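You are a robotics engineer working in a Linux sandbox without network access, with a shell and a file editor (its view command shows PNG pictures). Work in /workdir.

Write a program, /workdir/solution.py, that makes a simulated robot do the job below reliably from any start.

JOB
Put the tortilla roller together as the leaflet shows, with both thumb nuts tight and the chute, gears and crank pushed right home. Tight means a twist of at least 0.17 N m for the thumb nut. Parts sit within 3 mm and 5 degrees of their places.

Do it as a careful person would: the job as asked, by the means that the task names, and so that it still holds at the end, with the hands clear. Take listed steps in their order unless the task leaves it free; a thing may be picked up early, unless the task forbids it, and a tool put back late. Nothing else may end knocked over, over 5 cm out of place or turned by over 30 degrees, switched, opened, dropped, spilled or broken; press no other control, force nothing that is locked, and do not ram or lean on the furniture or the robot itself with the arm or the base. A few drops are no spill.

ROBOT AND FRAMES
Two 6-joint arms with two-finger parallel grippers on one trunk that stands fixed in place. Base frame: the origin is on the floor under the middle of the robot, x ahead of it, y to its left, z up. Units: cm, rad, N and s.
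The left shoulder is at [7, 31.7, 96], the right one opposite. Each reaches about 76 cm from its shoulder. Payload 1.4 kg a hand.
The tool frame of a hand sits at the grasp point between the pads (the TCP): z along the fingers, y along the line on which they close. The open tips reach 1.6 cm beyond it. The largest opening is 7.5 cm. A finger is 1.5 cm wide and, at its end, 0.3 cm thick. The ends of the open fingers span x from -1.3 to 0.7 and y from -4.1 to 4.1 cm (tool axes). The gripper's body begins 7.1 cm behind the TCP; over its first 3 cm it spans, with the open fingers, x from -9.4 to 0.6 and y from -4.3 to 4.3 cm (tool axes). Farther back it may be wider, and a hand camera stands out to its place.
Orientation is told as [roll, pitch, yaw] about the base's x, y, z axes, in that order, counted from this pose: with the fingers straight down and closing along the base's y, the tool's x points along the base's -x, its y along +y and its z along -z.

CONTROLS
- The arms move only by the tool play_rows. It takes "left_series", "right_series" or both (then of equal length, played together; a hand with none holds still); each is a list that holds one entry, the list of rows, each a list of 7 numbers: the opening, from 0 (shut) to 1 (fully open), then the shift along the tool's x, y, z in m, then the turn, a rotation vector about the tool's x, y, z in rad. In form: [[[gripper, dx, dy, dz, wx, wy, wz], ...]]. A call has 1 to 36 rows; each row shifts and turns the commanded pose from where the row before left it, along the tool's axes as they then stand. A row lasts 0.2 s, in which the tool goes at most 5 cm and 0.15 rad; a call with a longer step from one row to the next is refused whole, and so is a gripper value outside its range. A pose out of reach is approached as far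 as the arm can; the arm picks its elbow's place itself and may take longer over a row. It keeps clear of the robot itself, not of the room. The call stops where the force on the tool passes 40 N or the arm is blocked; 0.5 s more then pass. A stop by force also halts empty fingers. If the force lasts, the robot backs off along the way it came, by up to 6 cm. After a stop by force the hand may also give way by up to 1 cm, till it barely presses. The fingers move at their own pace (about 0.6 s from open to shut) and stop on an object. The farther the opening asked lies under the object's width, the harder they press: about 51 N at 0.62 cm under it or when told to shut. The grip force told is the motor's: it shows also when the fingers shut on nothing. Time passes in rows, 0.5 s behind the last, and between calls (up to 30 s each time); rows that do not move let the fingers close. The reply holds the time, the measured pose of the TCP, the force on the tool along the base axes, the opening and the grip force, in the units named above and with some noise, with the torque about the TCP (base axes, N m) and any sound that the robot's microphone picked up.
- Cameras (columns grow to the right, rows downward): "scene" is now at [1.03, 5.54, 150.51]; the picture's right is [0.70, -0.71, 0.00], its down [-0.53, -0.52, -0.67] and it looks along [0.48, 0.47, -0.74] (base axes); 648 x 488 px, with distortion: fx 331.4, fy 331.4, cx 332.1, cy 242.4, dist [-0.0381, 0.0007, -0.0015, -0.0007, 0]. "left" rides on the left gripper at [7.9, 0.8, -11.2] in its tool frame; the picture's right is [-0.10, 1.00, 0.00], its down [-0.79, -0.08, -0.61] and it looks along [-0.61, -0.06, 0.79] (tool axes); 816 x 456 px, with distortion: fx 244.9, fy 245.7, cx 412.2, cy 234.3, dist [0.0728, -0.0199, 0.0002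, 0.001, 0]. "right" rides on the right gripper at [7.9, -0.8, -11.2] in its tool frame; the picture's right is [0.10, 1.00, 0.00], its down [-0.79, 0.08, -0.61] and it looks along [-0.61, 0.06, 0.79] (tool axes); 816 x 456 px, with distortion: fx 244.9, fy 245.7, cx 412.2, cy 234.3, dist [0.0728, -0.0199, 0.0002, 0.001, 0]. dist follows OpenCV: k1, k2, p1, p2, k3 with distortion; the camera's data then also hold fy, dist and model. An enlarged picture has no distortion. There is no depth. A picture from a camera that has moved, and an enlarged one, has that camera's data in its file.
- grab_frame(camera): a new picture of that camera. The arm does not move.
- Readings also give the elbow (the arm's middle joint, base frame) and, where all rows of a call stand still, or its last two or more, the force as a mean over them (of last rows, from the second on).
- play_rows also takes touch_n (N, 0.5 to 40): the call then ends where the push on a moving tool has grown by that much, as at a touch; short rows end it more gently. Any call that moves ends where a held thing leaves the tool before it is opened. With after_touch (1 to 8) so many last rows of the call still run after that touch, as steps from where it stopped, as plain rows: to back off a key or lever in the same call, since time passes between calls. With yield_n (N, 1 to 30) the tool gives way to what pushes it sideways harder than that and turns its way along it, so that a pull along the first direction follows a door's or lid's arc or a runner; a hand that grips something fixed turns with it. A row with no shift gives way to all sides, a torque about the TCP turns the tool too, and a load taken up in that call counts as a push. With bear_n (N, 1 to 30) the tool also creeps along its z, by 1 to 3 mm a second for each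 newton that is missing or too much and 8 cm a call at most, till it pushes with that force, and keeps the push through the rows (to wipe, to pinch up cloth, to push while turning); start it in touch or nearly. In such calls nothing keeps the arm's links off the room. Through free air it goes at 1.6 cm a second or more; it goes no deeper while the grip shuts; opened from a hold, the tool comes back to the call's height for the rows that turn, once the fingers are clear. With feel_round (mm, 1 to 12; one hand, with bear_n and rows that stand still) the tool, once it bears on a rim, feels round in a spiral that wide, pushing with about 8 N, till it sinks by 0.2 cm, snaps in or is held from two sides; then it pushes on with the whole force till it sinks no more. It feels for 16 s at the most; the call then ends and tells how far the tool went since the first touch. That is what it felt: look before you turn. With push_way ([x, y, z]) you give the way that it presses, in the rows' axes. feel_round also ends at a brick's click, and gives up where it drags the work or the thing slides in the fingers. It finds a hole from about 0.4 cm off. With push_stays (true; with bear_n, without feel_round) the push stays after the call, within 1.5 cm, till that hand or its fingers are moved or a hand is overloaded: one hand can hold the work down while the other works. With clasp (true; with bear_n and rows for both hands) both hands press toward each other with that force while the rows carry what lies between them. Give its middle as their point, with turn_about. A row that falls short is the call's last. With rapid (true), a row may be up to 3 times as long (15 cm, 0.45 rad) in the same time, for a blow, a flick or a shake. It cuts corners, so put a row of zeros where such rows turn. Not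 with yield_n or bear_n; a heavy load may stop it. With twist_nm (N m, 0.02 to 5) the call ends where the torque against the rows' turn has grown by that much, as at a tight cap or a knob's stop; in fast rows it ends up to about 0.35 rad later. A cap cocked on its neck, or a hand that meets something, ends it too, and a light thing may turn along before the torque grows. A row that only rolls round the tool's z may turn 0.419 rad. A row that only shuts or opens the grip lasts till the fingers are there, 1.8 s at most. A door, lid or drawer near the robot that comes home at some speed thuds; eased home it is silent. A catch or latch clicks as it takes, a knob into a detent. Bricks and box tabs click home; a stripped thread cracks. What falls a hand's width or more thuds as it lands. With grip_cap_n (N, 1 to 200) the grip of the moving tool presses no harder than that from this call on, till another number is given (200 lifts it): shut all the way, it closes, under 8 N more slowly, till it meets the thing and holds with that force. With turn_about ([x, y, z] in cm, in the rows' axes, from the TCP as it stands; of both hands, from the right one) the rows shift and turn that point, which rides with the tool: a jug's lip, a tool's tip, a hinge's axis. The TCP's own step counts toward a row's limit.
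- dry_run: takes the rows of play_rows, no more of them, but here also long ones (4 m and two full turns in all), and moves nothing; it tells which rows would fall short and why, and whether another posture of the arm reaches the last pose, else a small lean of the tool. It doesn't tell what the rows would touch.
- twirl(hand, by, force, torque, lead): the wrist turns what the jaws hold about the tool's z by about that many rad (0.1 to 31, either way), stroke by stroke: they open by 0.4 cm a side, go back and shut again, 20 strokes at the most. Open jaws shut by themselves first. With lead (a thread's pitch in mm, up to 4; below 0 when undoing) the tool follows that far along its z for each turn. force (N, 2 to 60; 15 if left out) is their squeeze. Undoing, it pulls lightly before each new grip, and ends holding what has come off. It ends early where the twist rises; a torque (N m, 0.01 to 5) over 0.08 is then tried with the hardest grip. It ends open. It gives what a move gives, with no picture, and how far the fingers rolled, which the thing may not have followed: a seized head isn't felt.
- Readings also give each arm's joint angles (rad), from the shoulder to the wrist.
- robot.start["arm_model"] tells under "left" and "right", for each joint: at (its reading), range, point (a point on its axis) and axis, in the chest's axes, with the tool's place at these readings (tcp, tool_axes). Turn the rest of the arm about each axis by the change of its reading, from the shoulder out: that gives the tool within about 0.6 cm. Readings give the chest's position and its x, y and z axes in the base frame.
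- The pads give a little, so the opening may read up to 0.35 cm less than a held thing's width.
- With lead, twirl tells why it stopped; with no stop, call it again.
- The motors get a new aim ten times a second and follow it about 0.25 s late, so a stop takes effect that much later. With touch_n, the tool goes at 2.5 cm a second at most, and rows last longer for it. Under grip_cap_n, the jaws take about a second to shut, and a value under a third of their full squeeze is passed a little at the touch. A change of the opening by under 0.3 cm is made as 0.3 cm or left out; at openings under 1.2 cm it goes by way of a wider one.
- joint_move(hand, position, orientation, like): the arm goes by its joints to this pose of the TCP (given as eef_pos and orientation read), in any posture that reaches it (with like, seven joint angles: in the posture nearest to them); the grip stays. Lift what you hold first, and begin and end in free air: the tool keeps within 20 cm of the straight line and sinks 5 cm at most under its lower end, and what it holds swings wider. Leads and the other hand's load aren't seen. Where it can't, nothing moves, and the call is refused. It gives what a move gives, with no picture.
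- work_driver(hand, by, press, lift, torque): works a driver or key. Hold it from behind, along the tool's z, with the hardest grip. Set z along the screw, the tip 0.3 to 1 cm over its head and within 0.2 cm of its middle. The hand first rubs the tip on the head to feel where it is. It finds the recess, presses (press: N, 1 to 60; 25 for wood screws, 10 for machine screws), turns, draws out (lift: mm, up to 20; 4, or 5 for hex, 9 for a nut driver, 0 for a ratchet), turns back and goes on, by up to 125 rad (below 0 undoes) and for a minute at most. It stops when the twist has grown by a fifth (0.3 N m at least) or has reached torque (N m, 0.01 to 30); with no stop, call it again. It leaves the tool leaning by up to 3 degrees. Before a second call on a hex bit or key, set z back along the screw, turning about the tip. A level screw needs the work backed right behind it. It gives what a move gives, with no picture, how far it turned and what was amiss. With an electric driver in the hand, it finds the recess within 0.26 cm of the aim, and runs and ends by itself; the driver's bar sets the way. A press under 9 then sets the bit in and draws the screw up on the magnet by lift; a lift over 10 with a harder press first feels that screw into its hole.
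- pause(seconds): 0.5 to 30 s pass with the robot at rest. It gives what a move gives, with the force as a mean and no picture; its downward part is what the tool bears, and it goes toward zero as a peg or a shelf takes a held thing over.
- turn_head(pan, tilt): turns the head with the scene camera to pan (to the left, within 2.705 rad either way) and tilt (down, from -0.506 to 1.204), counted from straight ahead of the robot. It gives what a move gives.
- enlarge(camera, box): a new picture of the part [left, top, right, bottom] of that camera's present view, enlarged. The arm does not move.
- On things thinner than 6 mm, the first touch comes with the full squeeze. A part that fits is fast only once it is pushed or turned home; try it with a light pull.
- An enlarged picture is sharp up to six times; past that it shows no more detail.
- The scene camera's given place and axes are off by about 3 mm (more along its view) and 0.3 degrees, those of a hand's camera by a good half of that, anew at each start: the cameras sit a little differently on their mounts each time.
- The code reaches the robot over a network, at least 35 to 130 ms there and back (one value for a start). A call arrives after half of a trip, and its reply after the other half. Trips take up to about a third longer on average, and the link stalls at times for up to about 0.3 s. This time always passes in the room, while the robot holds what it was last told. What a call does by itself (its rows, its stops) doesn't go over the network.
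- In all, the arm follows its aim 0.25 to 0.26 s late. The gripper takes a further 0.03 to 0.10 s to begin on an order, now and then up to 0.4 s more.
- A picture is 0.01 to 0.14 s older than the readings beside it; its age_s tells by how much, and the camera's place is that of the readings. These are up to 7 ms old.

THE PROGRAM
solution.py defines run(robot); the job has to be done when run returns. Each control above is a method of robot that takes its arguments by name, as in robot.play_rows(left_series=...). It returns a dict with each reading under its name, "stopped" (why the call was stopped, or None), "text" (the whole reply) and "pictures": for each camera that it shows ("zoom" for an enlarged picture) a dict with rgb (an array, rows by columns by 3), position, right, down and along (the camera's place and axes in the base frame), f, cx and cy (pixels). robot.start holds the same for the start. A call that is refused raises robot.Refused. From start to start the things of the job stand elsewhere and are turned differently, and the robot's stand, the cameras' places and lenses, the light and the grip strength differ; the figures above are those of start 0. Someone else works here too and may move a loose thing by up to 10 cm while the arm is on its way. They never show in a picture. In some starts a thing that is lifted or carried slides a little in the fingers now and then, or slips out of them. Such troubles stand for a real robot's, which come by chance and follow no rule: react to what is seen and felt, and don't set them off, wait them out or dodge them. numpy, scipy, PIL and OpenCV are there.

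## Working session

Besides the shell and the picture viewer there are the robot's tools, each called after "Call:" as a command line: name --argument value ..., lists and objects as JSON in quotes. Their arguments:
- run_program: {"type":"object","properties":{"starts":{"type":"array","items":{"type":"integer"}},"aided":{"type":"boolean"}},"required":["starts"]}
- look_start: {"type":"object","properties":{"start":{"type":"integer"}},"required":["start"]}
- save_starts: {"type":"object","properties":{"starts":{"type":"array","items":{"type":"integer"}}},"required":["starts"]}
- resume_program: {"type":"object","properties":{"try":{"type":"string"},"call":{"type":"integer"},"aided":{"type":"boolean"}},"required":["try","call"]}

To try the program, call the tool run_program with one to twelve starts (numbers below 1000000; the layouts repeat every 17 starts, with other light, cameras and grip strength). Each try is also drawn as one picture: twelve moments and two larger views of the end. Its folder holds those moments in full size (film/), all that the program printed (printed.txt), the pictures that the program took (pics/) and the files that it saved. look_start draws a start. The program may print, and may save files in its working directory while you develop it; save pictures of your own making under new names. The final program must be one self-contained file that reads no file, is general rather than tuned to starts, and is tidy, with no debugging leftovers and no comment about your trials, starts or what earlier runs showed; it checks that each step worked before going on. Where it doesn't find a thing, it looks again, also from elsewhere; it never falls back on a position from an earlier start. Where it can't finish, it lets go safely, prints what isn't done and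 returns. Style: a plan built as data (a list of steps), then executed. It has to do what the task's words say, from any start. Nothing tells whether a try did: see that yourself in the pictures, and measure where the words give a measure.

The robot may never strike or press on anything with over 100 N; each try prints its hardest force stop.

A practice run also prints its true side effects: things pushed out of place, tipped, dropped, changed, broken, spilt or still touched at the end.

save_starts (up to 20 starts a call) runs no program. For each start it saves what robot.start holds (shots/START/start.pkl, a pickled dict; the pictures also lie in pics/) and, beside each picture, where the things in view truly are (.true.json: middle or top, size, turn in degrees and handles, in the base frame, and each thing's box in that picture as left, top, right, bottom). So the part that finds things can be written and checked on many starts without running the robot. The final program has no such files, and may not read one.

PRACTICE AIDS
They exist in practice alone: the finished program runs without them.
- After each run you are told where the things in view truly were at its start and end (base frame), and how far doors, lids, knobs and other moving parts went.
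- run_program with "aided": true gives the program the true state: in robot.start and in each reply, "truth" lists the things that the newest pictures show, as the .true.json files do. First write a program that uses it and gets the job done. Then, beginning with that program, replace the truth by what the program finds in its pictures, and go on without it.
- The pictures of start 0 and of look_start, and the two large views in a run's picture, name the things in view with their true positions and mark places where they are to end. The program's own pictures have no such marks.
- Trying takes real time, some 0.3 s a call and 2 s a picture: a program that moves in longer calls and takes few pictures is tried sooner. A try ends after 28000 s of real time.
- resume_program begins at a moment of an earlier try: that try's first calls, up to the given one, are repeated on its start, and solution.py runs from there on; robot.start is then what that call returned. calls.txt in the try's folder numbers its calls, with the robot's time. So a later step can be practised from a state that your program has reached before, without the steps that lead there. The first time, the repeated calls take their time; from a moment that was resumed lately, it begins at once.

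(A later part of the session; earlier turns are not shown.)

Call:
run_program --starts '[81,82,83,84,85,86,87,88,89,90,91,92]'

```text
start 81: the program ran to its end; ended at 1368 s after 843 calls; force stops 0; side effects: none; picture: runs/063_start81/film.png
truly, at the start (base frame, cm): tortilla chute middle [69.0, -22.0, 76.9], turned -105.0 degrees; plain roller middle [70.7, 15.9, 76.0], turned -99.0 degrees; forming roller middle [53.2, 23.5, 76.8], turned -90.0 degrees; bearing bar middle [52.0, -14.7, 75.0], turned -99.0 degrees; bearing bar middle [40.8, 4.0, 75.0], turned 175.0 degrees; roller gear middle [45.7, 27.2, 76.8], turned -90.0 degrees; roller gear middle [37.2, 19.1, 76.0], turned 43.0 degrees; roller crank middle [47.6, -27.6, 75.1], turned -58.0 degrees; dough hopper middle [63.1, -39.6, 77.9], turned -178.0 degrees; thumb nut middle [35.3, -4.7, 74.8], turned 74.0 degrees; thumb nut middle [38.5, -21.3, 74.8], turned 177.0 degrees; drying board middle [52.9, 23.7, 74.7], turned -90.0 degrees
truly, at the end (base frame, cm): tortilla chute middle [53.5, -1.8, 78.1], turned -90.0 degrees; plain roller middle [56.6, -1.7, 83.5], turned -90.0 degrees; forming roller middle [52.4, -2.3, 83.5], turned -90.0 degrees; bearing bar middle [54.5, -9.9, 85.2], turned -86.0 degrees; bearing bar middle [54.5, 5.7, 85.2], turned 93.0 degrees; roller gear middle [56.6, 7.6, 83.4], turned 90.0 degrees; roller gear middle [52.4, 7.4, 83.4], turned -90.0 degrees; roller crank middle [55.5, -14.2, 84.4], turned -89.0 degrees; dough hopper middle [63.1, -39.6, 77.9], turned -178.0 degrees; thumb nut middle [54.5, 5.8, 87.0], turned 131.0 degrees; thumb nut middle [54.5, -9.8, 87.0], turned 85.0 degrees; drying board middle [52.9, 23.7, 74.7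], turned -90.0 degrees
Setback at "lay the plain roller in the rear slots": the left arm was stopped: stopped in row 6 (left hand): the held thing left the tool; the commanded pose is now the measured one.
Setback at "push the crank home": the crank does not go home.
Setback at "push the crank home": the crank does not go home.
Setback at "push the crank home": the crank does not go home.
Setback at "push the crank home": the crank does not go home.
== end (call 840, t=1366, real 1936)
undone 5

start 82: the program ran to its end; ended at 1116 s after 738 calls; force stops 0; side effects: none; picture: runs/063_start82/film.png
truly, at the start (base frame, cm): tortilla chute middle [57.5, -11.5, 76.9], turned -89.0 degrees; plain roller middle [65.8, 24.5, 76.0], turned 48.0 degrees; forming roller middle [51.2, 35.3, 76.8], turned -90.0 degrees; bearing bar middle [66.2, 0.9, 75.1], turned -152.0 degrees; bearing bar middle [38.7, -6.0, 75.0], turned 148.0 degrees; roller gear middle [43.9, 33.1, 76.8], turned 83.0 degrees; roller gear middle [44.7, 27.1, 76.8], turned 142.0 degrees; roller crank middle [40.1, -23.7, 75.1], turned -112.0 degrees; dough hopper middle [55.5, -29.7, 77.9], turned 80.0 degrees; thumb nut middle [38.1, 18.4, 74.8], turned 39.0 degrees; thumb nut middle [34.4, 12.3, 74.8], turned 6.0 degrees; drying board middle [51.0, 35.5, 74.7], turned -90.0 degrees
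truly, at the end (base frame, cm): tortilla chute middle [53.4, 7.8, 78.1], turned -90.0 degrees; plain roller middle [56.6, 8.2, 83.5], turned -90.0 degrees; forming roller middle [52.4, 7.7, 83.5], turned -90.0 degrees; bearing bar middle [54.5, 0.2, 85.2], turned 90.0 degrees; bearing bar middle [54.5, 15.8, 85.2], turned -90.0 degrees; roller gear middle [52.4, 17.5, 83.4], turned -90.0 degrees; roller gear middle [56.5, 17.5, 83.4], turned -90.0 degrees; roller crank middle [55.5, -4.0, 84.4], turned -90.0 degrees; dough hopper middle [54.6, 8.1, 87.1], turned 90.0 degrees; thumb nut middle [54.5, 15.8, 87.0], turned -43.0 degrees; thumb nut middle [54.5, 0.2, 87.0], turned -137.0 degrees; drying board middle [51.2, 35.6, 74.7], turned -90.0 degrees
Setback at "set the hopper on the rods": the hopper is not in its place.
== end (call 736, t=1115, real 1638)
undone 0

start 83: the program ran to its end; ended at 1185 s after 738 calls; force stops 1, the hardest at 40 N; side effects: none; picture: runs/063_start83/film.png
truly, at the start (base frame, cm): tortilla chute middle [54.1, -13.3, 76.9], turned 88.0 degrees; plain roller middle [67.2, 27.8, 76.0], turned 85.0 degrees; forming roller middle [49.2, 39.5, 76.8], turned -86.0 degrees; bearing bar middle [49.4, 19.3, 75.0], turned 115.0 degrees; bearing bar middle [41.6, 1.8, 75.0], turned 13.0 degrees; roller gear middle [41.6, 42.7, 76.8], turned -86.0 degrees; roller gear middle [42.0, 35.8, 76.8], turned -86.0 degrees; roller crank middle [39.5, -16.4, 75.1], turned -65.0 degrees; dough hopper middle [58.8, -29.8, 77.9], turned -87.0 degrees; thumb nut middle [38.4, 16.8, 74.8], turned 139.0 degrees; thumb nut middle [34.2, 6.6, 74.8], turned -12.0 degrees; drying board middle [49.0, 39.7, 74.7], turned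 -86.0 degrees
truly, at the end (base frame, cm): tortilla chute middle [53.4, 7.8, 78.1], turned -90.0 degrees; plain roller middle [56.6, 8.4, 83.5], turned -90.0 degrees; forming roller middle [52.4, 7.9, 83.5], turned -90.0 degrees; bearing bar middle [54.5, 0.2, 85.2], turned 87.0 degrees; bearing bar middle [54.5, 15.8, 85.2], turned 90.0 degrees; roller gear middle [52.4, 17.5, 83.4], turned 90.0 degrees; roller gear middle [56.6, 17.6, 83.4], turned 90.0 degrees; roller crank middle [55.5, -4.0, 84.4], turned -91.0 degrees; dough hopper middle [54.6, 8.1, 87.1], turned -90.0 degrees; thumb nut middle [54.5, 15.8, 87.0], turned 156.0 degrees; thumb nut middle [54.5, 0.2, 87.0], turned -136.0 degrees; drying board middle [49.0, 39.7, 74.7], turned -86.0 degrees
Setback at "put a bearing bar on the right wall": no hand can take the bar.
== end (call 736, t=1185, real 1682)
undone 0

start 84: the program ran to its end; ended at 1095 s after 707 calls; force stops 0; side effects: none; picture: runs/063_start84/film.png
truly, at the start (base frame, cm): tortilla chute middle [55.9, -11.2, 76.9], turned -88.0 degrees; plain roller middle [57.6, 37.2, 76.8], turned -101.0 degrees; forming roller middle [50.5, 38.0, 76.8], turned -101.0 degrees; bearing bar middle [36.7, 5.0, 75.0], turned -28.0 degrees; bearing bar middle [45.1, -29.9, 75.0], turned -25.0 degrees; roller gear middle [42.9, 36.4, 76.8], turned 10.0 degrees; roller gear middle [41.1, 21.0, 76.0], turned 35.0 degrees; roller crank middle [38.2, -14.1, 75.1], turned -82.0 degrees; dough hopper middle [63.2, -30.4, 77.9], turned 94.0 degrees; thumb nut middle [37.7, 12.4, 74.8], turned 52.0 degrees; thumb nut middle [43.5, -5.3, 74.8], turned -38.0 degrees; drying board middle [50.3, 38.3, 74.7], turned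 -101.0 degrees
truly, at the end (base frame, cm): tortilla chute middle [53.4, 7.8, 78.1], turned -90.0 degrees; plain roller middle [56.6, 8.3, 83.5], turned -90.0 degrees; forming roller middle [52.4, 7.7, 83.5], turned -90.0 degrees; bearing bar middle [54.5, 15.8, 85.2], turned 90.0 degrees; bearing bar middle [54.5, 0.2, 85.2], turned 90.0 degrees; roller gear middle [52.4, 17.5, 83.4], turned 90.0 degrees; roller gear middle [56.6, 17.5, 83.4], turned -90.0 degrees; roller crank middle [55.5, -4.0, 84.4], turned -90.0 degrees; dough hopper middle [54.5, 8.1, 87.1], turned 90.0 degrees; thumb nut middle [54.5, 15.8, 87.0], turned 52.0 degrees; thumb nut middle [54.5, 0.2, 87.0], turned -157.0 degrees; drying board middle [50.3, 38.3, 74.7], turned -101.0 degrees
Setback at "set the hopper on the rods": the right arm was stopped: stopped in row 8 (right hand): the held thing left the tool; the commanded pose is now the measured one.
== end (call 705, t=1094, real 1545)
undone 0

start 85: the program ran to its end; ended at 1072 s after 697 calls; force stops 0; side effects: none; picture: runs/063_start85/film.png
truly, at the start (base frame, cm): tortilla chute middle [56.9, 28.0, 76.9], turned -2.0 degrees; plain roller middle [34.5, 63.0, 76.0], turned -49.0 degrees; forming roller middle [15.4, 55.9, 76.8], turned -50.0 degrees; bearing bar middle [42.0, 15.5, 75.0], turned 128.0 degrees; bearing bar middle [36.5, 24.8, 75.0], turned -122.0 degrees; roller gear middle [4.3, 59.4, 76.8], turned -58.0 degrees; roller gear middle [10.9, 49.5, 76.8], turned -111.0 degrees; roller crank middle [48.9, 10.8, 75.1], turned -66.0 degrees; dough hopper middle [74.9, 17.6, 77.9], turned -40.0 degrees; thumb nut middle [32.4, 48.1, 74.8], turned 31.0 degrees; thumb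 nut middle [25.5, 29.7, 74.8], turned -120.0 degrees; drying board middle [15.1, 55.9, 74.7], turned -50.0 degrees; tortilla roller leaflet middle [67.7, 53.6, 87.3], turned -51.0 degrees
truly, at the end (base frame, cm): tortilla chute middle [42.6, 40.1, 78.1], turned -45.0 degrees; plain roller middle [44.8, 42.3, 83.5], turned -45.0 degrees; forming roller middle [42.2, 39.0, 83.5], turned -45.0 degrees; bearing bar middle [49.0, 35.2, 85.2], turned 135.0 degrees; bearing bar middle [38.0, 46.2, 85.2], turned -45.0 degrees; roller gear middle [35.2, 45.9, 83.4], turned 135.0 degrees; roller gear middle [38.2, 48.9, 83.4], turned -45.0 degrees; roller crank middle [52.7, 33.0, 84.4], turned -45.0 degrees; dough hopper middle [43.6, 40.6, 87.1], turned -45.0 degrees; thumb nut middle [38.0, 46.2, 87.0], turned 126.0 degrees; thumb nut middle [49.0, 35.1, 87.0], turned 168.0 degrees; drying board middle [15.7, 55.9, 74.7], turned -50.0 degrees
Setback at "set the chute on the base": the left arm was stopped: stopped in row 5 (left hand): the held thing left the tool; the commanded pose is now the measured one.
== end (call 695, t=1071, real 1538)
undone 0

start 86: the program ran to its end; ended at 1172 s after 667 calls; force stops 0; side effects: none; picture: runs/063_start86/film.png
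truly, at the start (base frame, cm): tortilla chute middle [59.4, -10.7, 76.9], turned -92.0 degrees; plain roller middle [64.6, 35.9, 76.8], turned -87.0 degrees; forming roller middle [57.4, 35.1, 76.8], turned -87.0 degrees; bearing bar middle [69.0, 6.9, 75.0], turned -161.0 degrees; bearing bar middle [36.7, 12.9, 75.0], turned -118.0 degrees; roller gear middle [47.0, 42.5, 76.8], turned -55.0 degrees; roller gear middle [36.5, 26.2, 76.0], turned -37.0 degrees; roller crank middle [38.6, -25.3, 75.1], turned -92.0 degrees; dough hopper middle [54.3, -29.0, 77.9], turned -119.0 degrees; thumb nut middle [37.8, 6.0, 74.8], turned -88.0 degrees; thumb nut middle [41.1, -8.3, 74.8], turned 109.0 degrees; drying board middle [57.2, 35.3, 74.7], turned -87.0 degrees
truly, at the end (base frame, cm): tortilla chute middle [53.5, 7.8, 78.1], turned -90.0 degrees; plain roller middle [56.6, 8.3, 83.5], turned -90.0 degrees; forming roller middle [52.4, 7.8, 83.5], turned -90.0 degrees; bearing bar middle [54.5, 0.2, 85.2], turned -87.0 degrees; bearing bar middle [54.5, 15.8, 85.2], turned 90.0 degrees; roller gear middle [52.4, 17.5, 83.4], turned 90.0 degrees; roller gear middle [56.6, 17.5, 83.4], turned 90.0 degrees; roller crank middle [69.4, -1.4, 75.1], turned 17.0 degrees; dough hopper middle [54.3, -29.0, 77.9], turned -119.0 degrees; thumb nut middle [54.5, 15.8, 87.0], turned -141.0 degrees; thumb nut middle [54.5, 0.2, 87.0], turned 100.0 degrees
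Setback at "put a bearing bar on the left wall": the left arm was stopped: stopped in row 10 (left hand): the held thing left the tool; the commanded pose is now the measured one.
Setback at "put the crank on the forming roller": the right arm was stopped: stopped in row 13 (right hand): the held thing left the tool; the commanded pose is now the measured one.
Setback at "put the crank on the forming roller": no hand can take the crank.
Setback at "put the crank on the forming roller": no hand can take the crank.
Setback at "put the crank on the forming roller": no hand can take the crank.
== end (call 664, t=1146, real 1671)
undone 6

start 87: the program ran to its end; ended at 1099 s after 706 calls; force stops 0; side effects: none; picture: runs/063_start87/film.png
truly, at the start (base frame, cm): tortilla chute middle [53.6, -9.5, 76.9], turned 94.0 degrees; plain roller middle [65.6, 35.8, 76.0], turned -77.0 degrees; forming roller middle [43.8, 34.6, 76.8], turned -84.0 degrees; bearing bar middle [41.7, -3.7, 75.0], turned -5.0 degrees; bearing bar middle [44.9, -33.2, 75.0], turned -145.0 degrees; roller gear middle [35.8, 50.7, 76.1], turned 1.0 degrees; roller gear middle [35.5, 39.8, 76.8], turned -19.0 degrees; roller crank middle [38.2, -17.8, 75.1], turned -98.0 degrees; dough hopper middle [65.8, -27.7, 77.9], turned 169.0 degrees; thumb nut middle [39.8, 18.6, 74.8], turned 95.0 degrees; thumb nut middle [40.8, 5.1, 74.8], turned 139.0 degrees; drying board middle [43.5, 34.8, 74.7], turned -84.0 degrees
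truly, at the end (base frame, cm): tortilla chute middle [53.4, 7.9, 78.1], turned -89.0 degrees; plain roller middle [56.6, 8.2, 83.5], turned -90.0 degrees; forming roller middle [52.4, 7.8, 83.5], turned -90.0 degrees; bearing bar middle [54.5, 15.9, 85.2], turned 90.0 degrees; bearing bar middle [54.5, 0.1, 85.2], turned -91.0 degrees; roller gear middle [52.4, 17.6, 83.4], turned 90.0 degrees; roller gear middle [56.6, 17.6, 83.4], turned 90.0 degrees; roller crank middle [55.5, -4.0, 84.4], turned -91.0 degrees; dough hopper middle [54.5, 8.0, 87.1], turned -90.0 degrees; thumb nut middle [54.5, 15.8, 87.0], turned 122.0 degrees; thumb nut middle [54.5, 0.2, 87.0], turned 60.0 degrees; drying board middle [43.6, 34.8, 74.7], turned -84.0 degrees
Setback at "set the chute on the base": the chute is not where it was.
== end (call 704, t=1098, real 1594)
undone 0

start 88: the program ran to its end; ended at 997 s after 653 calls; force stops 0; side effects: none; picture: runs/063_start88/film.png
truly, at the start (base frame, cm): tortilla chute middle [56.3, -21.6, 76.9], turned -89.0 degrees; plain roller middle [52.9, 30.1, 76.8], turned -83.0 degrees; forming roller middle [45.8, 28.7, 76.8], turned -83.0 degrees; bearing bar middle [40.6, 8.6, 75.0], turned -54.0 degrees; bearing bar middle [40.0, -21.2, 75.0], turned -73.0 degrees; roller gear middle [30.3, 35.6, 74.8], turned 23.0 degrees; roller gear middle [39.4, 22.6, 76.8], turned 160.0 degrees; roller crank middle [41.5, -35.9, 75.1], turned -75.0 degrees; dough hopper middle [73.1, -33.2, 77.9], turned 78.0 degrees; thumb nut middle [37.2, 1.0, 74.8], turned -127.0 degrees; thumb nut middle [39.3, -3.6, 74.8], turned 91.0 degrees; drying board middle [45.6, 28.8, 74.7], turned -83.0 degrees
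truly, at the end (base frame, cm): tortilla chute middle [53.3, -1.9, 78.1], turned -91.0 degrees; plain roller middle [56.6, -1.8, 83.5], turned -90.0 degrees; forming roller middle [52.4, -2.2, 83.5], turned -90.0 degrees; bearing bar middle [54.5, 5.7, 85.2], turned -90.0 degrees; bearing bar middle [54.5, -9.8, 85.2], turned -90.0 degrees; roller gear middle [52.4, 7.5, 83.4], turned 90.0 degrees; roller gear middle [56.6, 7.4, 83.4], turned -90.0 degrees; roller crank middle [55.5, -14.0, 84.4], turned -91.0 degrees; dough hopper middle [54.6, -2.1, 87.1], turned 90.0 degrees; thumb nut middle [54.5, 5.8, 87.0], turned -173.0 degrees; thumb nut middle [54.5, -9.8, 87.0], turned -6.0 degrees; drying board middle [45.6, 28.8, 74.7], turned -83.0 degrees
== end (call 651, t=996, real 1474)
undone 0

start 89: the program ran to its end; ended at 1085 s after 650 calls; force stops 0; side effects: none; picture: runs/063_start89/film.png
truly, at the start (base frame, cm): tortilla chute middle [57.0, -10.9, 76.9], turned -78.0 degrees; plain roller middle [60.1, 36.4, 76.8], turned -77.0 degrees; forming roller middle [53.2, 34.3, 76.8], turned -77.0 degrees; bearing bar middle [35.6, 17.8, 75.0], turned -171.0 degrees; bearing bar middle [37.9, -11.1, 75.0], turned 47.0 degrees; roller gear middle [44.2, 52.5, 76.1], turned -1.0 degrees; roller gear middle [45.5, 34.9, 76.8], turned 70.0 degrees; roller crank middle [40.3, -20.3, 75.1], turned -81.0 degrees; dough hopper middle [62.4, -29.6, 77.9], turned 179.0 degrees; thumb nut middle [37.2, 6.4, 74.8], turned -78.0 degrees; thumb nut middle [38.1, 2.0, 74.8], turned -18.0 degrees; drying board middle [52.9, 34.5, 74.7], turned -77.0 degrees
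truly, at the end (base frame, cm): tortilla chute middle [53.4, 7.8, 78.1], turned -90.0 degrees; plain roller middle [56.6, 8.2, 83.5], turned -90.0 degrees; forming roller middle [52.4, 7.8, 83.5], turned -90.0 degrees; bearing bar middle [54.5, 15.7, 85.2], turned -90.0 degrees; bearing bar middle [54.5, 0.2, 85.2], turned 90.0 degrees; roller gear middle [52.4, 17.5, 83.4], turned 90.0 degrees; roller gear middle [56.6, 17.4, 83.4], turned -90.0 degrees; roller crank middle [55.5, -4.0, 84.4], turned -90.0 degrees; dough hopper middle [54.6, 8.1, 87.1], turned -90.0 degrees; thumb nut middle [54.5, 15.8, 87.0], turned -41.0 degrees; thumb nut middle [54.5, 0.2, 87.0], turned -54.0 degrees; drying board middle [52.9, 34.5, 74.7], turned -77.0 degrees
== end (call 648, t=1084, real 1534)
undone 0

start 90: the program ran to its end; ended at 1093 s after 710 calls; force stops 0; side effects: none; picture: runs/063_start90/film.png
truly, at the start (base frame, cm): tortilla chute middle [55.2, -9.3, 76.9], turned -94.0 degrees; plain roller middle [66.0, 24.9, 76.0], turned -129.0 degrees; forming roller middle [51.2, 35.3, 76.8], turned -90.0 degrees; bearing bar middle [35.1, 3.1, 75.0], turned -5.0 degrees; bearing bar middle [41.8, 15.0, 75.1], turned -89.0 degrees; roller gear middle [43.8, 39.0, 76.8], turned -90.0 degrees; roller gear middle [43.4, 34.8, 76.8], turned 19.0 degrees; roller crank middle [37.7, -11.2, 75.1], turned -60.0 degrees; dough hopper middle [56.7, -30.6, 77.9], turned 86.0 degrees; thumb nut middle [36.9, 28.2, 74.8], turned 66.0 degrees; thumb nut middle [49.5, 20.2, 74.8], turned 58.0 degrees; drying board middle [51.0, 35.5, 74.7], turned -90.0 degrees
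truly, at the end (base frame, cm): tortilla chute middle [53.4, 7.8, 78.1], turned -90.0 degrees; plain roller middle [56.6, 8.2, 83.5], turned -90.0 degrees; forming roller middle [52.4, 7.7, 83.5], turned -90.0 degrees; bearing bar middle [54.5, 15.7, 85.2], turned 90.0 degrees; bearing bar middle [54.5, 0.2, 85.2], turned -90.0 degrees; roller gear middle [52.4, 17.5, 83.4], turned 90.0 degrees; roller gear middle [56.7, 17.4, 83.4], turned -90.0 degrees; roller crank middle [55.5, -4.0, 84.4], turned -90.0 degrees; dough hopper middle [54.6, 8.0, 87.1], turned 90.0 degrees; thumb nut middle [54.5, 0.2, 87.0], turned -31.0 degrees; thumb nut middle [54.5, 15.8, 87.0], turned 162.0 degrees; drying board middle [51.0, 35.5, 74.7], turned -90.0 degrees
== end (call 708, t=1093, real 1596)
undone 0

start 91: the program ran to its end; ended at 1082 s after 657 calls; force stops 0; side effects: none; picture: runs/063_start91/film.png
truly, at the start (base frame, cm): tortilla chute middle [57.4, -18.9, 76.9], turned 64.0 degrees; plain roller middle [66.6, 30.7, 76.8], turned -87.0 degrees; forming roller middle [59.4, 29.8, 76.8], turned -87.0 degrees; bearing bar middle [36.7, -9.7, 75.0], turned -93.0 degrees; bearing bar middle [38.0, 20.9, 75.0], turned 53.0 degrees; roller gear middle [51.8, 33.1, 76.8], turned -87.0 degrees; roller gear middle [52.2, 26.2, 76.8], turned -87.0 degrees; roller crank middle [38.8, -19.1, 75.1], turned -97.0 degrees; dough hopper middle [41.9, -37.2, 77.9], turned -180.0 degrees; thumb nut middle [37.0, 2.7, 74.8], turned 35.0 degrees; thumb nut middle [36.0, -5.2, 74.8], turned -46.0 degrees
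truly, at the end (base frame, cm): tortilla chute middle [53.4, 2.8, 78.1], turned -90.0 degrees; plain roller middle [56.6, 3.3, 83.5], turned -90.0 degrees; forming roller middle [52.4, 2.8, 83.5], turned -90.0 degrees; bearing bar middle [54.5, -4.7, 85.2], turned -90.0 degrees; bearing bar middle [54.5, 10.7, 85.2], turned 90.0 degrees; roller gear middle [52.4, 12.5, 83.4], turned 90.0 degrees; roller gear middle [56.6, 12.4, 83.4], turned -90.0 degrees; roller crank middle [55.5, -8.9, 84.4], turned -90.0 degrees; dough hopper middle [54.6, 3.0, 87.1], turned -90.0 degrees; thumb nut middle [54.5, 10.8, 87.0], turned -11.0 degrees; thumb nut middle [54.5, -4.8, 87.0], turned -178.0 degrees
== end (call 655, t=1082, real 1555)
undone 0

start 92: the program ran to its end; ended at 1113 s after 697 calls; force stops 0; side effects: none; picture: runs/063_start92/film.png
truly, at the start (base frame, cm): tortilla chute middle [55.4, -14.8, 76.9], turned -94.0 degrees; plain roller middle [75.9, 40.2, 76.0], turned 111.0 degrees; forming roller middle [56.0, 29.6, 76.8], turned -77.0 degrees; bearing bar middle [36.9, 15.2, 75.0], turned 140.0 degrees; bearing bar middle [42.8, -12.0, 75.0], turned -34.0 degrees; roller gear middle [36.4, 28.0, 76.0], turned 69.0 degrees; roller gear middle [49.6, 24.7, 76.8], turned -77.0 degrees; roller crank middle [42.7, -30.2, 75.1], turned -77.0 degrees; dough hopper middle [58.2, -32.9, 77.9], turned 78.0 degrees; thumb nut middle [41.6, 4.8, 74.8], turned -101.0 degrees; thumb nut middle [38.6, -0.6, 74.8], turned -127.0 degrees; drying board middle [55.8, 29.7, 74.7], turned -77.0 degrees
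truly, at the end (base frame, cm): tortilla chute middle [53.4, 2.8, 78.1], turned -90.0 degrees; plain roller middle [56.6, 3.2, 83.5], turned -90.0 degrees; forming roller middle [52.4, 2.8, 83.5], turned -90.0 degrees; bearing bar middle [54.5, 10.7, 85.2], turned 91.0 degrees; bearing bar middle [54.5, -4.8, 85.2], turned -91.0 degrees; roller gear middle [52.4, 12.5, 83.4], turned -90.0 degrees; roller gear middle [56.6, 12.5, 83.4], turned -90.0 degrees; roller crank middle [55.5, -9.0, 84.4], turned -91.0 degrees; dough hopper middle [54.6, 2.9, 87.1], turned 90.0 degrees; thumb nut middle [54.5, 10.8, 87.0], turned 173.0 degrees; thumb nut middle [54.5, -4.8, 87.0], turned -166.0 degrees; drying board middle [55.8, 29.7, 74.7], turned -77.0 degrees
Setback at "clear the way for the chute": the nut is not where it was.
== end (call 695, t=1112, real 1613)
undone 0
```

```bash
cd /workdir; cat log.sh; grep -n "==" runs/063_start81/log.txt | tail -22; awk '/== put the crank/{f=1} f' runs/063_start81/log.txt | cut -c1-200 | head -150
```

```text
#!/bin/bash
# log.sh RUN[_startK] [from-regex] [lines]  : the log from a step on
d=$(ls -d /workdir/runs/$(printf %03d $((10#${1%%_*})))_*$( [[ $1 == *_* ]] && echo "start${1##*_}") | head -1)
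if [ -z "$2" ]; then grep -E '^(==|Setback| gauge| hold| entry| square|Trace)' $d/log.txt; else awk -v r="$2" '$0~r{f=1} f' $d/log.txt | head -${3:-60} | cut -c1-${4:-170}; fi
56:== clear the way for the chute (call 46, t=81, real 171)
82:== set the chute on the base (call 64, t=112, real 217)
168:== push the chute home (call 101, t=158, real 297)
200:== lay the plain roller in the rear slots (call 112, t=181, real 324)
229:== lay the plain roller in the rear slots AFTER SETBACK (call 129, t=256, real 467)
321:== lay the forming roller in the front slots (call 192, t=343, real 603)
386:== put a bearing bar on the left wall (call 228, t=380, real 663)
475:== put a bearing bar on the right wall (call 282, t=451, real 755)
579:== start a thumb nut on the left stud (call 347, t=547, real 896)
652:== tighten the left thumb nut (call 384, t=590, real 960)
737:== start a thumb nut on the right stud (call 449, t=730, real 1132)
794:== tighten the right thumb nut (call 477, t=766, real 1183)
886:== put a gear on the plain roller (call 549, t=915, real 1375)
991:== push the rear gear home (call 587, t=972, real 1449)
1013:== put a gear on the forming roller (call 597, t=990, real 1470)
1110:== push the front gear home (call 637, t=1042, real 1546)
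1132:== put the crank on the forming roller (call 647, t=1060, real 1564)
1261:== push the crank home (call 689, t=1111, real 1633)
1417:== push the crank home AFTER SETBACK (call 720, t=1170, real 1702)
1576:== push the crank home AFTER SETBACK (call 760, t=1235, real 1781)
1734:== push the crank home AFTER SETBACK (call 799, t=1300, real 1857)
1894:== end (call 840, t=1366, real 1936)
== put the crank on the forming roller (call 647, t=1060, real 1564)
   call648 right {} p=[49.49, -17.48, 90.52] f=[-1.5, 1.1, -0.9] tq=[0.0, 0.02, 0.02] o=7.46 g=0.1  
   call649 right {} p=[49.49, -17.49, 90.51] f=[-1.4, 0.3, 0.2] tq=[-0.03, 0.0, 0.0] o=7.46 g=0.0  
   fit#490 frame m=0.81 w=0.80 n=485 d=[-0.03  0.16  0.07] [0.3 0.1 0.1] 0.1s
   fit#491 frame m=0.81 w=0.80 n=484 d=[-0.03  0.16  0.07] [0.3 0.1 0.1] 0.0s
   fit#492 other m=0.34 w=0.25 n=419 d=[-0.04  0.19  0.  ] [ -0.  -28.3  -0.4] 0.1s
   fit#493 other m=0.34 w=0.25 n=426 d=[-0.05  0.33  0.02] [ -0.1 -28.9  -0.4] 0.0s
   fit#494 other m=0.32 w=0.27 n=412 d=[-0.01  0.01  0.01] [ -0.4 -22.3   0.4] 0.0s
   fit#495 other m=0.57 w=0.38 n=423 d=[-0.11 -0.03  0.09] [ 1.1 26.7  0. ] 0.0s
   fit#496 other m=0.65 w=0.58 n=430 d=[-0.07 -0.06  0.06] [ 0.8 25.6  0.7] 0.0s
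   fit#497 other m=0.57 w=0.38 n=423 d=[-0.1  -0.21  0.08] [ 1.1 26.7  0.1] 0.0s
   fit#498 other m=0.65 w=0.57 n=431 d=[-0.05 -0.23  0.05] [ 0.8 10.6  0.6] 0.0s
   fit#499 other m=0.65 w=0.58 n=430 d=[-0.06 -0.06  0.06] [ 0.8 10.6  0.6] 0.0s
   fit#500 other m=0.65 w=0.58 n=430 d=[-0.04 -0.41  0.03] [ 0.8 10.6  0.5] 0.0s
   fit#501 other m=0.65 w=0.58 n=431 d=[-0.06 -0.24  0.05] [ 0.9 -4.4  0.5] 0.0s
   fit#502 other m=0.66 w=0.58 n=431 d=[-0.07 -0.06  0.06] [ 0.9 -4.4  0.5] 0.0s
   fit#503 other m=0.65 w=0.58 n=430 d=[-0.04 -0.41  0.03] [ 0.8 -4.4  0.4] 0.0s
   fit#504 other m=0.57 w=0.38 n=423 d=[-0.11 -0.03  0.09] [  0.8 -18.2  -0.3] 0.0s
   fit#505 other m=0.57 w=0.38 n=423 d=[-0.12  0.15  0.1 ] [  0.8 -18.2  -0.3] 0.0s
   fit#506 other m=0.57 w=0.39 n=423 d=[-0.1  -0.21  0.08] [  0.8 -18.2  -0.3] 0.0s
   fit#507 other m=0.34 w=0.25 n=425 d=[-0.04  0.16  0.  ] [  0.1 -14.   -0.4] 0.0s
   fit#508 other m=0.33 w=0.25 n=426 d=[-0.06  0.32  0.02] [  0.  -14.3  -0.4] 0.0s
   fit#509 other m=0.34 w=0.25 n=424 d=[-0.03 -0.02 -0.01] [  0.  -14.1  -0.4] 0.0s
 square -40.6
 hold crank right cost=4.7 w=2.1 p=[ 26.4 -10.4   2.1] z=[-0.  0. -1.] y=[-0.52  0.85  0.  ]
   call652 right {} p=[44.38, -28.35, 80.0] f=[-3.7, -0.2, 1.2] tq=[0.07, -0.04, 0.04] o=5.16 g=0.0  
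   call653 right {} p=[44.36, -28.4, 79.98] f=[-1.2, -0.4, 0.7] tq=[0.01, -0.02, -0.01] o=5.16 g=0.0  
   call654 right {} p=[44.37, -28.4, 79.98] f=[-1.0, 0.8, -0.3] tq=[-0.02, -0.02, 0.0] o=5.16 g=0.0  
   fit#510 crank m=0.82 w=0.79 n=472 d=[-0.12 -0.11  0.04] [-0.4  0.   0.2] 0.1s
 hold crank right cost=4.8 w=2.1 p=[ 26.5 -10.5   2.1] z=[ 0.01  0.   -1.  ] y=[-0.53  0.85 -0.  ]
   call656 right {} p=[44.1, -28.4, 77.98] f=[0.2, -0.1, 0.6] tq=[0.02, 0.02, -0.02] o=3.35 g=0.1  
   call657 right {} p=[44.1, -28.4, 77.98] f=[-1.1, 0.6, 1.0] tq=[0.01, 0.04, 0.0] o=3.35 g=0.0  
   fit#511 crank m=0.80 w=0.77 n=518 d=[-0.01  0.09 -0.02] [-0.3  0.   0. ] 0.1s
   call659 right {'touch_n': 20} p=[44.17, -28.25, 75.93] f=[-1.0, -0.8, 1.2] tq=[0.01, -0.01, 0.03] o=3.35 g=0.0  
   call660 right {} p=[44.17, -28.26, 75.96] f=[0.0, 0.2, 0.6] tq=[-0.01, 0.03, 0.01] o=2.01 g=51.2  
  grip 2.01
   call661 right {} p=[44.07, -28.35, 77.38] f=[-0.7, 0.8, -1.4] tq=[0.0, 0.02, -0.06] o=2.01 g=51.0  
   call662 right {} p=[44.08, -28.35, 77.38] f=[0.5, 0.7, -1.7] tq=[-0.02, -0.02, -0.02] o=2.01 g=50.8  
   fit#512 crank m=0.82 w=0.77 n=503 d=[-0.03  0.02  0.09] [-0.1  0.3 -0.4] 0.1s
 entry final=True cost=1.8 p=[10.7 -2.7 10.1] z=[ 0.    0.76 -0.65] y=[-0.01  0.65  0.76]
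   call664 right {} p=[51.54, -16.54, 83.5] f=[-2.6, -0.7, -0.1] tq=[-0.07, 0.05, 0.02] o=2.01 g=51.1  
   call665 right {} p=[51.58, -16.53, 83.52] f=[-0.9, -0.9, -0.7] tq=[0.01, 0.03, 0.02] o=2.01 g=50.8  
   fit#513 frame m=0.80 w=0.78 n=577 d=[ 0.22  0.07 -0.14] [-0.5  0.  -0.2] 0.1s
   fit#514 frame m=0.80 w=0.79 n=577 d=[ 0.22  0.07 -0.14] [-0.5  0.  -0.2] 0.0s
   fit#515 crank m=0.85 w=0.81 n=337 d=[-0.01 -0.   -0.02] [-0.1  0.1 -0.3] 0.0s
  at [12.51 -2.58  9.44] [139.1   0.9  -0.2] True
   call667 right {} p=[52.08, -16.37, 83.68] f=[0.2, -0.6, -2.4] tq=[0.03, -0.03, 0.04] o=2.01 g=51.1  
   call668 right {} p=[52.07, -16.37, 83.65] f=[-0.9, -1.4, -0.9] tq=[-0.03, 0.0, 0.0] o=2.01 g=51.2  
   fit#516 frame m=0.72 w=0.71 n=585 d=[ 0.13 -0.03 -0.03] [-0.2 -0.1 -0.2] 0.1s
   fit#517 frame m=0.72 w=0.71 n=585 d=[ 0.13 -0.03 -0.03] [-0.2 -0.1 -0.2] 0.1s
   fit#518 crank m=0.85 w=0.81 n=338 d=[-0.01 -0.   -0.02] [-0.1  0.1 -0.3] 0.0s
  at [12.36 -2.12  9.56] [139.2   0.3  -0.1] True
   call670 right {} p=[52.08, -15.27, 83.54] f=[-1.5, -0.9, -0.4] tq=[0.05, 0.02, 0.05] o=2.01 g=50.9  
   call671 right {} p=[52.08, -15.27, 83.54] f=[-1.5, -0.8, -0.6] tq=[-0.04, -0.02, -0.01] o=2.01 g=51.2  
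   fit#519 frame m=0.78 w=0.76 n=468 d=[0.02 0.01 0.  ] [-0.2 -0.  -0.3] 0.1s
   fit#520 frame m=0.76 w=0.75 n=466 d=[0.04 0.   0.  ] [-0.2 -0.2 -0.3] 0.0s
   fit#521 crank m=0.84 w=0.80 n=326 d=[-0.   -0.   -0.02] [-0.1  0.1 -0.3] 0.0s
  at [11.27 -2.05  9.42] [139.4  -0.1   0. ] True
   call673 right {} p=[52.02, -14.87, 83.55] f=[-6.3, -5.6, 4.4] tq=[0.13, -0.08, 0.11] o=2.01 g=50.8  
   call674 right {} p=[52.03, -14.9, 83.55] f=[-4.7, -4.2, 3.5] tq=[0.09, 0.0, 0.09] o=2.01 g=50.9  
   fit#522 frame m=0.82 w=0.79 n=423 d=[-0.04  0.17 -0.  ] [ 0.1  0.  -0.1] 0.1s
   fit#523 frame m=0.81 w=0.78 n=426 d=[-0.04  0.17 -0.01] [ 0.1  0.  -0. ] 0.0s
   fit#524 crank m=0.84 w=0.79 n=313 d=[-0.01 -0.   -0.02] [-0.1  0.1 -0.3] 0.0s
  at [11.04 -2.01  9.41] [139.2  -2.2   1. ] True
   call676 right {} p=[52.08, -15.84, 83.61] f=[0.6, 0.2, 1.7] tq=[-0.02, 0.08, 0.03] o=2.01 g=50.5  
   call677 right {} p=[51.89, -15.25, 83.69] f=[1.6, 0.4, -0.7] tq=[0.0, -0.04, 0.05] o=2.01 g=51.3  
   call678 right {} p=[51.89, -15.25, 83.68] f=[0.3, -0.9, -0.3] tq=[0.0, 0.04, 0.04] o=2.01 g=51.2  
   fit#525 frame m=0.79 w=0.77 n=515 d=[ 0.15 -0.09 -0.1 ] [-0.3  0.  -0.4] 0.1s
   fit#526 frame m=0.79 w=0.77 n=515 d=[ 0.15 -0.09 -0.1 ] [-0.3  0.  -0.4] 0.0s
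   fit#527 crank m=0.84 w=0.80 n=329 d=[-0.01 -0.   -0.02] [-0.1  0.1 -0.3] 0.0s
  at [11.2  -2.27  9.65] [139.6   0.5  -0.7] True
   call680 right {} p=[51.94, -14.32, 83.66] f=[-3.4, -1.6, 1.7] tq=[0.01, -0.03, 0.01] o=2.01 g=50.8  
   call681 right {} p=[51.95, -14.31, 83.68] f=[-2.3, -1.3, 0.0] tq=[0.02, 0.02, 0.04] o=2.01 g=50.7  
   fit#528 frame m=0.81 w=0.80 n=469 d=[ 0.1  -0.04 -0.05] [-0.1  0.  -0.3] 0.1s
   fit#529 frame m=0.81 w=0.80 n=469 d=[ 0.1  -0.04 -0.05] [-0.1  0.  -0.3] 0.0s
   fit#530 crank m=0.82 w=0.77 n=311 d=[-0.01 -0.   -0.02] [-0.1  0.1 -0.3] 0.0s
  at [10.26 -2.22  9.63] [139.2   0.3   0.4] True
   call683 right {'touch_n': 9} p=[51.96, -12.81, 83.59] f=[-3.3, -2.7, 1.3] tq=[0.13, -0.02, 0.08] o=2.01 g=51.3  
  led [ 8.7  -2.16  9.53] [139.2  -0.5   0.1] f=[-3.3 -2.7  1.3]
   call684 right {} p=[51.96, -12.81, 83.59] f=[-3.5, -2.5, 1.7] tq=[0.07, 0.02, 0.06] o=2.01 g=51.1  
   fit#531 frame m=0.83 w=0.80 n=436 d=[-0.02  0.08  0.  ] [-0.  -0.1 -0.1] 0.1s
   fit#532 frame m=0.84 w=0.81 n=437 d=[-0.02  0.08 -0.  ] [-0.  -0.  -0.1] 0.0s
   fit#533 crank m=0.83 w=0.77 n=194 d=[-0.01  0.01 -0.04] [ 0.  -0.3 -0.1] 0.0s
  at [ 8.77 -2.15  9.54] [139.2  -0.5   0.2] True
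  let go [ 8.77 -2.15  9.54] [139.2  -0.5   0.2]
   call686 right {} p=[51.98, -12.88, 83.6] f=[0.0, 1.1, -0.1] tq=[0.02, 0.01, 0.01] o=2.81 g=0.0  
   call687 right {} p=[49.75, -12.65, 85.65] f=[1.9, 0.6, -1.6] tq=[-0.02, -0.02, 0.02] o=2.81 g=0.1  
   call688 right {} p=[19.8, -38.65, 102.32] f=[0.5, 0.0, -1.3] tq=[0.0, -0.01, -0.05] o=2.81 g=0.0  
   fit#534 frame m=0.72 w=0.68 n=533 d=[0.   0.   0.01] [ 0. -0.  0.] 0.1s
   fit#535 crank m=0.24 w=0.22 n=225 d=[ 0.01 -0.04  0.  ] [  0.4 -16.8  -0.3] 0.0s
   fit#536 crank m=0.24 w=0.22 n=226 d=[ 0.01 -0.04  0.  ] [ 0.2 -7.6 -0.1] 0.0s
   fit#537 crank m=0.24 w=0.23 n=212 d=[ 0.   -0.05 -0.  ] [ 0.1 -8.7 -0. ] 0.0s
   fit#538 crank m=0.24 w=0.22 n=204 d=[ 0.01 -0.05 -0.  ] [ 0.1 -2.1 -0.1] 0.0s
   fit#539 crank m=0.32 w=0.30 n=156 d=[ 0.   -0.05 -0.  ] [ -0.  -18.9  -0.1] 0.0s
   fit#540 crank m=0.31 w=0.28 n=154 d=[ 0.   -0.05  0.  ] [ 0.1  4.5 -0. ] 0.0s
   fit#541 crank m=0.32 w=0.30 n=146 d=[ 0.01 -0.05 -0.  ] [ 0.1  1.3 -0.1] 0.0s
   fit#542 crank m=0.32 w=0.28 n=162 d=[ 0.01 -0.06 -0.  ] [ 0.   4.5 -0.1] 0.0s
   fit#543 crank m=0.32 w=0.30 n=162 d=[-0.   -0.04 -0.  ] [0.5 7.3 0.5] 0.0s
   fit#544 crank m=0.50 w=0.47 n=231 d=[ 0.04 -0.13  0.01] [-1.2 -7.1 -3. ] 0.0s
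   fit#545 crank m=0.49 w=0.46 n=230 d=[ 0.04 -0.13  0.01] [-0.8  4.3 -3.1] 0.0s
   fit#546 crank m=0.80 w=0.73 n=277 d=[ 0.03 -0.06 -0.  ] [  0.3 -14.2  -0. ] 0.0s
   fit#547 crank m=0.80 w=0.73 n=277 d=[ 0.03 -0.06 -0.  ] [ 0.4 -2.8  0. ] 0.0s
   fit#548 crank m=0.80 w=0.73 n=277 d=[ 0.03 -0.06 -0.01] [0.4 8.6 0. ] 0.0s
   fit#549 crank m=0.80 w=0.73 n=277 d=[ 0.03 -0.06 -0.01] [ 0.5 20.   0.1] 0.0s
   fit#550 crank m=0.51 w=0.36 n=289 d=[-0.   -0.03  0.02] [-0.5 20.7  1. ] 0.0s
   fit#551 crank m=0.45 w=0.40 n=272 d=[-0.    0.49 -0.02] [-0.8 -3.7  0.3] 0.0s
   fit#552 crank m=0.45 w=0.40 n=274 d=[-0.    0.5  -0.02] [-0.7  7.5  0.2] 0.0s
   fit#553 crank m=0.28 w=0.25 n=315 d=[ 0.04 -0.08  0.02] [ 2.2 -9.5 -0.1] 0.0s
   fit#554 crank m=0.28 w=0.25 n=314 d=[ 0.04 -0.08  0.02] [2.3 2.  0.2] 0.0s
   fit#555 crank m=0.26 w=0.20 n=300 d=[ 0.02 -0.07  0.01] [ 2.  -2.   0.8] 0.0s
   fit#556 crank m=0.21 w=0.17 n=243 d=[ 0.   -0.   -0.01] [ 0.1 -7.8  0.1] 0.0s
   fit#557 crank m=0.20 w=0.17 n=243 d=[ 0.   -0.   -0.01] [0.2 3.6 0.1] 0.0s
   fit#558 crank m=0.21 w=0.19 n=262 d=[-0.   -0.03 -0.  ] [ 0.2 10.4 -0.2] 0.0s
   fit#559 crank m=0.19 w=0.17 n=301 d=[-0.02 -0.05 -0.01] [0.3 7.8 0.1] 0.0s
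   fit#560 crank m=0.17 w=0.13 n=277 d=[ 0.01  0.6  -0.  ] [ 0.1  8.1 -0.7] 0.0s
   fit#561 crank m=0.11 w=0.08 n=291 d=[0.01 0.3  0.  ] [  0.1 -14.3  -0.7] 0.0s
   fit#562 crank m=0.17 w=0.14 n=303 d=[ 0.04 -0.02  0.05] [  0.3 -39.7  -1.4] 0.0s
   fit#563 crank m=0.23 w=0.19 n=262 d=[ 0.01 -0.02  0.03] [  0.9 -41.5  -1.4] 0.0s
   fit#564 crank m=0.24 w=0.21 n=233 d=[ 0.02 -0.02  0.02] [  0.9 -37.   -1.1] 0.0s
   fit#565 crank m=0.23 w=0.21 n=229 d=[ 0.02 -0.03  0.02] [  0.9 -27.6  -0.8] 0.0s
   fit#566 crank m=0.24 w=0.21 n=227 d=[ 0.01 -0.04  0.01] [  0.6 -19.4  -0.5] 0.0s
   fit#567 crank m=0.80 w=0.73 n=277 d=[ 0.02 -0.21 -0.  ] [ 0.4 -0.   0. ] 0.0s
   fit#568 crank m=0.80 w=0.73 n=278 d=[ 0.03  0.24 -0.01] [ 0.4 -0.   0. ] 0.0s
   fit#569 crank m=0.80 w=0.73 n=278 d=[ 0.03  0.69 -0.01] [ 0.4 -0.   0. ] 0.0s
   fit#570 crank m=0.32 w=0.22 n=362 d=[0.02 0.12 0.01] [-0.4  0.5 -0.5] 0.0s
   fit#571 crank m=0.32 w=0.22 n=363 d=[0.03 0.56 0.01] [-0.5  0.5 -0.5] 0.0s
   fit#572 crank m=0.32 w=0.23 n=362 d=[0.03 1.01 0.  ] [-0.6  0.6 -0.5] 0.0s
   fit#573 crank m=0.14 w=0.08 n=370 d=[0.03 0.26 0.02] [-0.1  1.   0. ] 0.0s
 gauge right square 0.21
== push the crank home (call 689, t=1111, real 1633)
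   call690 right {} p=[19.79, -38.68, 102.31] f=[-0.2, -0.2, 0.0] tq=[-0.01, 0.03, 0.02] o=1.41 g=0.0  
   call691 right {} p=[51.65, -16.17, 83.47] f=[0.5, 1.0, 2.2] tq=[0.01, 0.05, -0.07] o=1.41 g=0.0  
   call692 right {} p=[51.68, -16.22, 83.51] f=[-1.4, -0.8, 1.7] tq=[0.03, 0.0, -0.03] o=1.41 g=0.1  
   fit#574 frame m=0.80 w=0.80 n=463 d=[ 0.1  -0.08 -0.09] [-0.4  0.1 -0.5] 0.1s
   fit#575 frame m=0.80 w=0.79 n=461 d=[ 0.1  -0.08 -0.09] [-0.4  0.1 -0.5] 0.0s
   call694 right {} p=[51.78, -14.74, 83.45] f=[0.3, -0.8, -1.5] tq=[0.01, -0.02, 0.03] o=1.41 g=0.0  
   call695 right {} p=[51.8, -15.03, 83.56] f=[1.3, 0.0, -2.1] tq=[0.0, -0.01, 0.01] o=1.41 g=0.1  
   call696 right {'bear_n': 14} p=[53.04, -13.25, 82.84] f=[0.0, -10.7, -0.6] tq=[-0.02, 0.03, 0.0] o=1.44 g=1.0  
   call697 right {'bear_n': 1} p=[52.98, -13.51, 82.84] f=[4.4, -3.3, -1.3] tq=[-0.07, 0.02, -0.12] o=1.44 g=1.4  
   call698 right {} p=[52.15, -14.43, 83.31] f=[0.2, -0.3, -0.8] tq=[-0.03, -0.01, -0.07] o=1.41 g=0.0  
   call699 right {} p=[19.91, -39.31, 101.95] f=[-1.0, 0.8, -2.3] tq=[0.0, -0.01, 0.03] o=1.41 g=0.0  
   fit#576 frame m=0.73 w=0.69 n=523 d=[ 0.   -0.01 -0.  ] [0. 0. 0.] 0.1s
   fit#577 crank m=0.23 w=0.21 n=231 d=[-0.01 -0.17  0.  ] [  0.9 -39.1  -1.3] 0.1s
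   fit#578 crank m=0.24 w=0.22 n=228 d=[-0.01 -0.18 -0.  ] [  0.8 -31.3  -0.9] 0.0s
   fit#579 crank m=0.24 w=0.21 n=230 d=[-0.01 -0.18 -0.01] [  0.8 -21.2  -0.7] 0.0s
   fit#580 crank m=0.25 w=0.22 n=226 d=[-0.02 -0.19 -0.01] [  0.5 -13.   -0.4] 0.0s
   fit#581 crank m=0.23 w=0.21 n=224 d=[-0.02 -0.19 -0.02] [ 0.3 -4.3 -0.2] 0.0s
   fit#582 crank m=0.23 w=0.22 n=214 d=[-0.03 -0.2  -0.02] [ 0.2 -5.4 -0.2] 0.0s
   fit#583 crank m=0.25 w=0.23 n=194 d=[-0.02 -0.2  -0.02] [ 0.2 -2.4 -0.2] 0.0s
   fit#584 crank m=0.31 w=0.29 n=151 d=[-0.02 -0.2  -0.02] [ 0.2  3.4 -0.2] 0.0s
```

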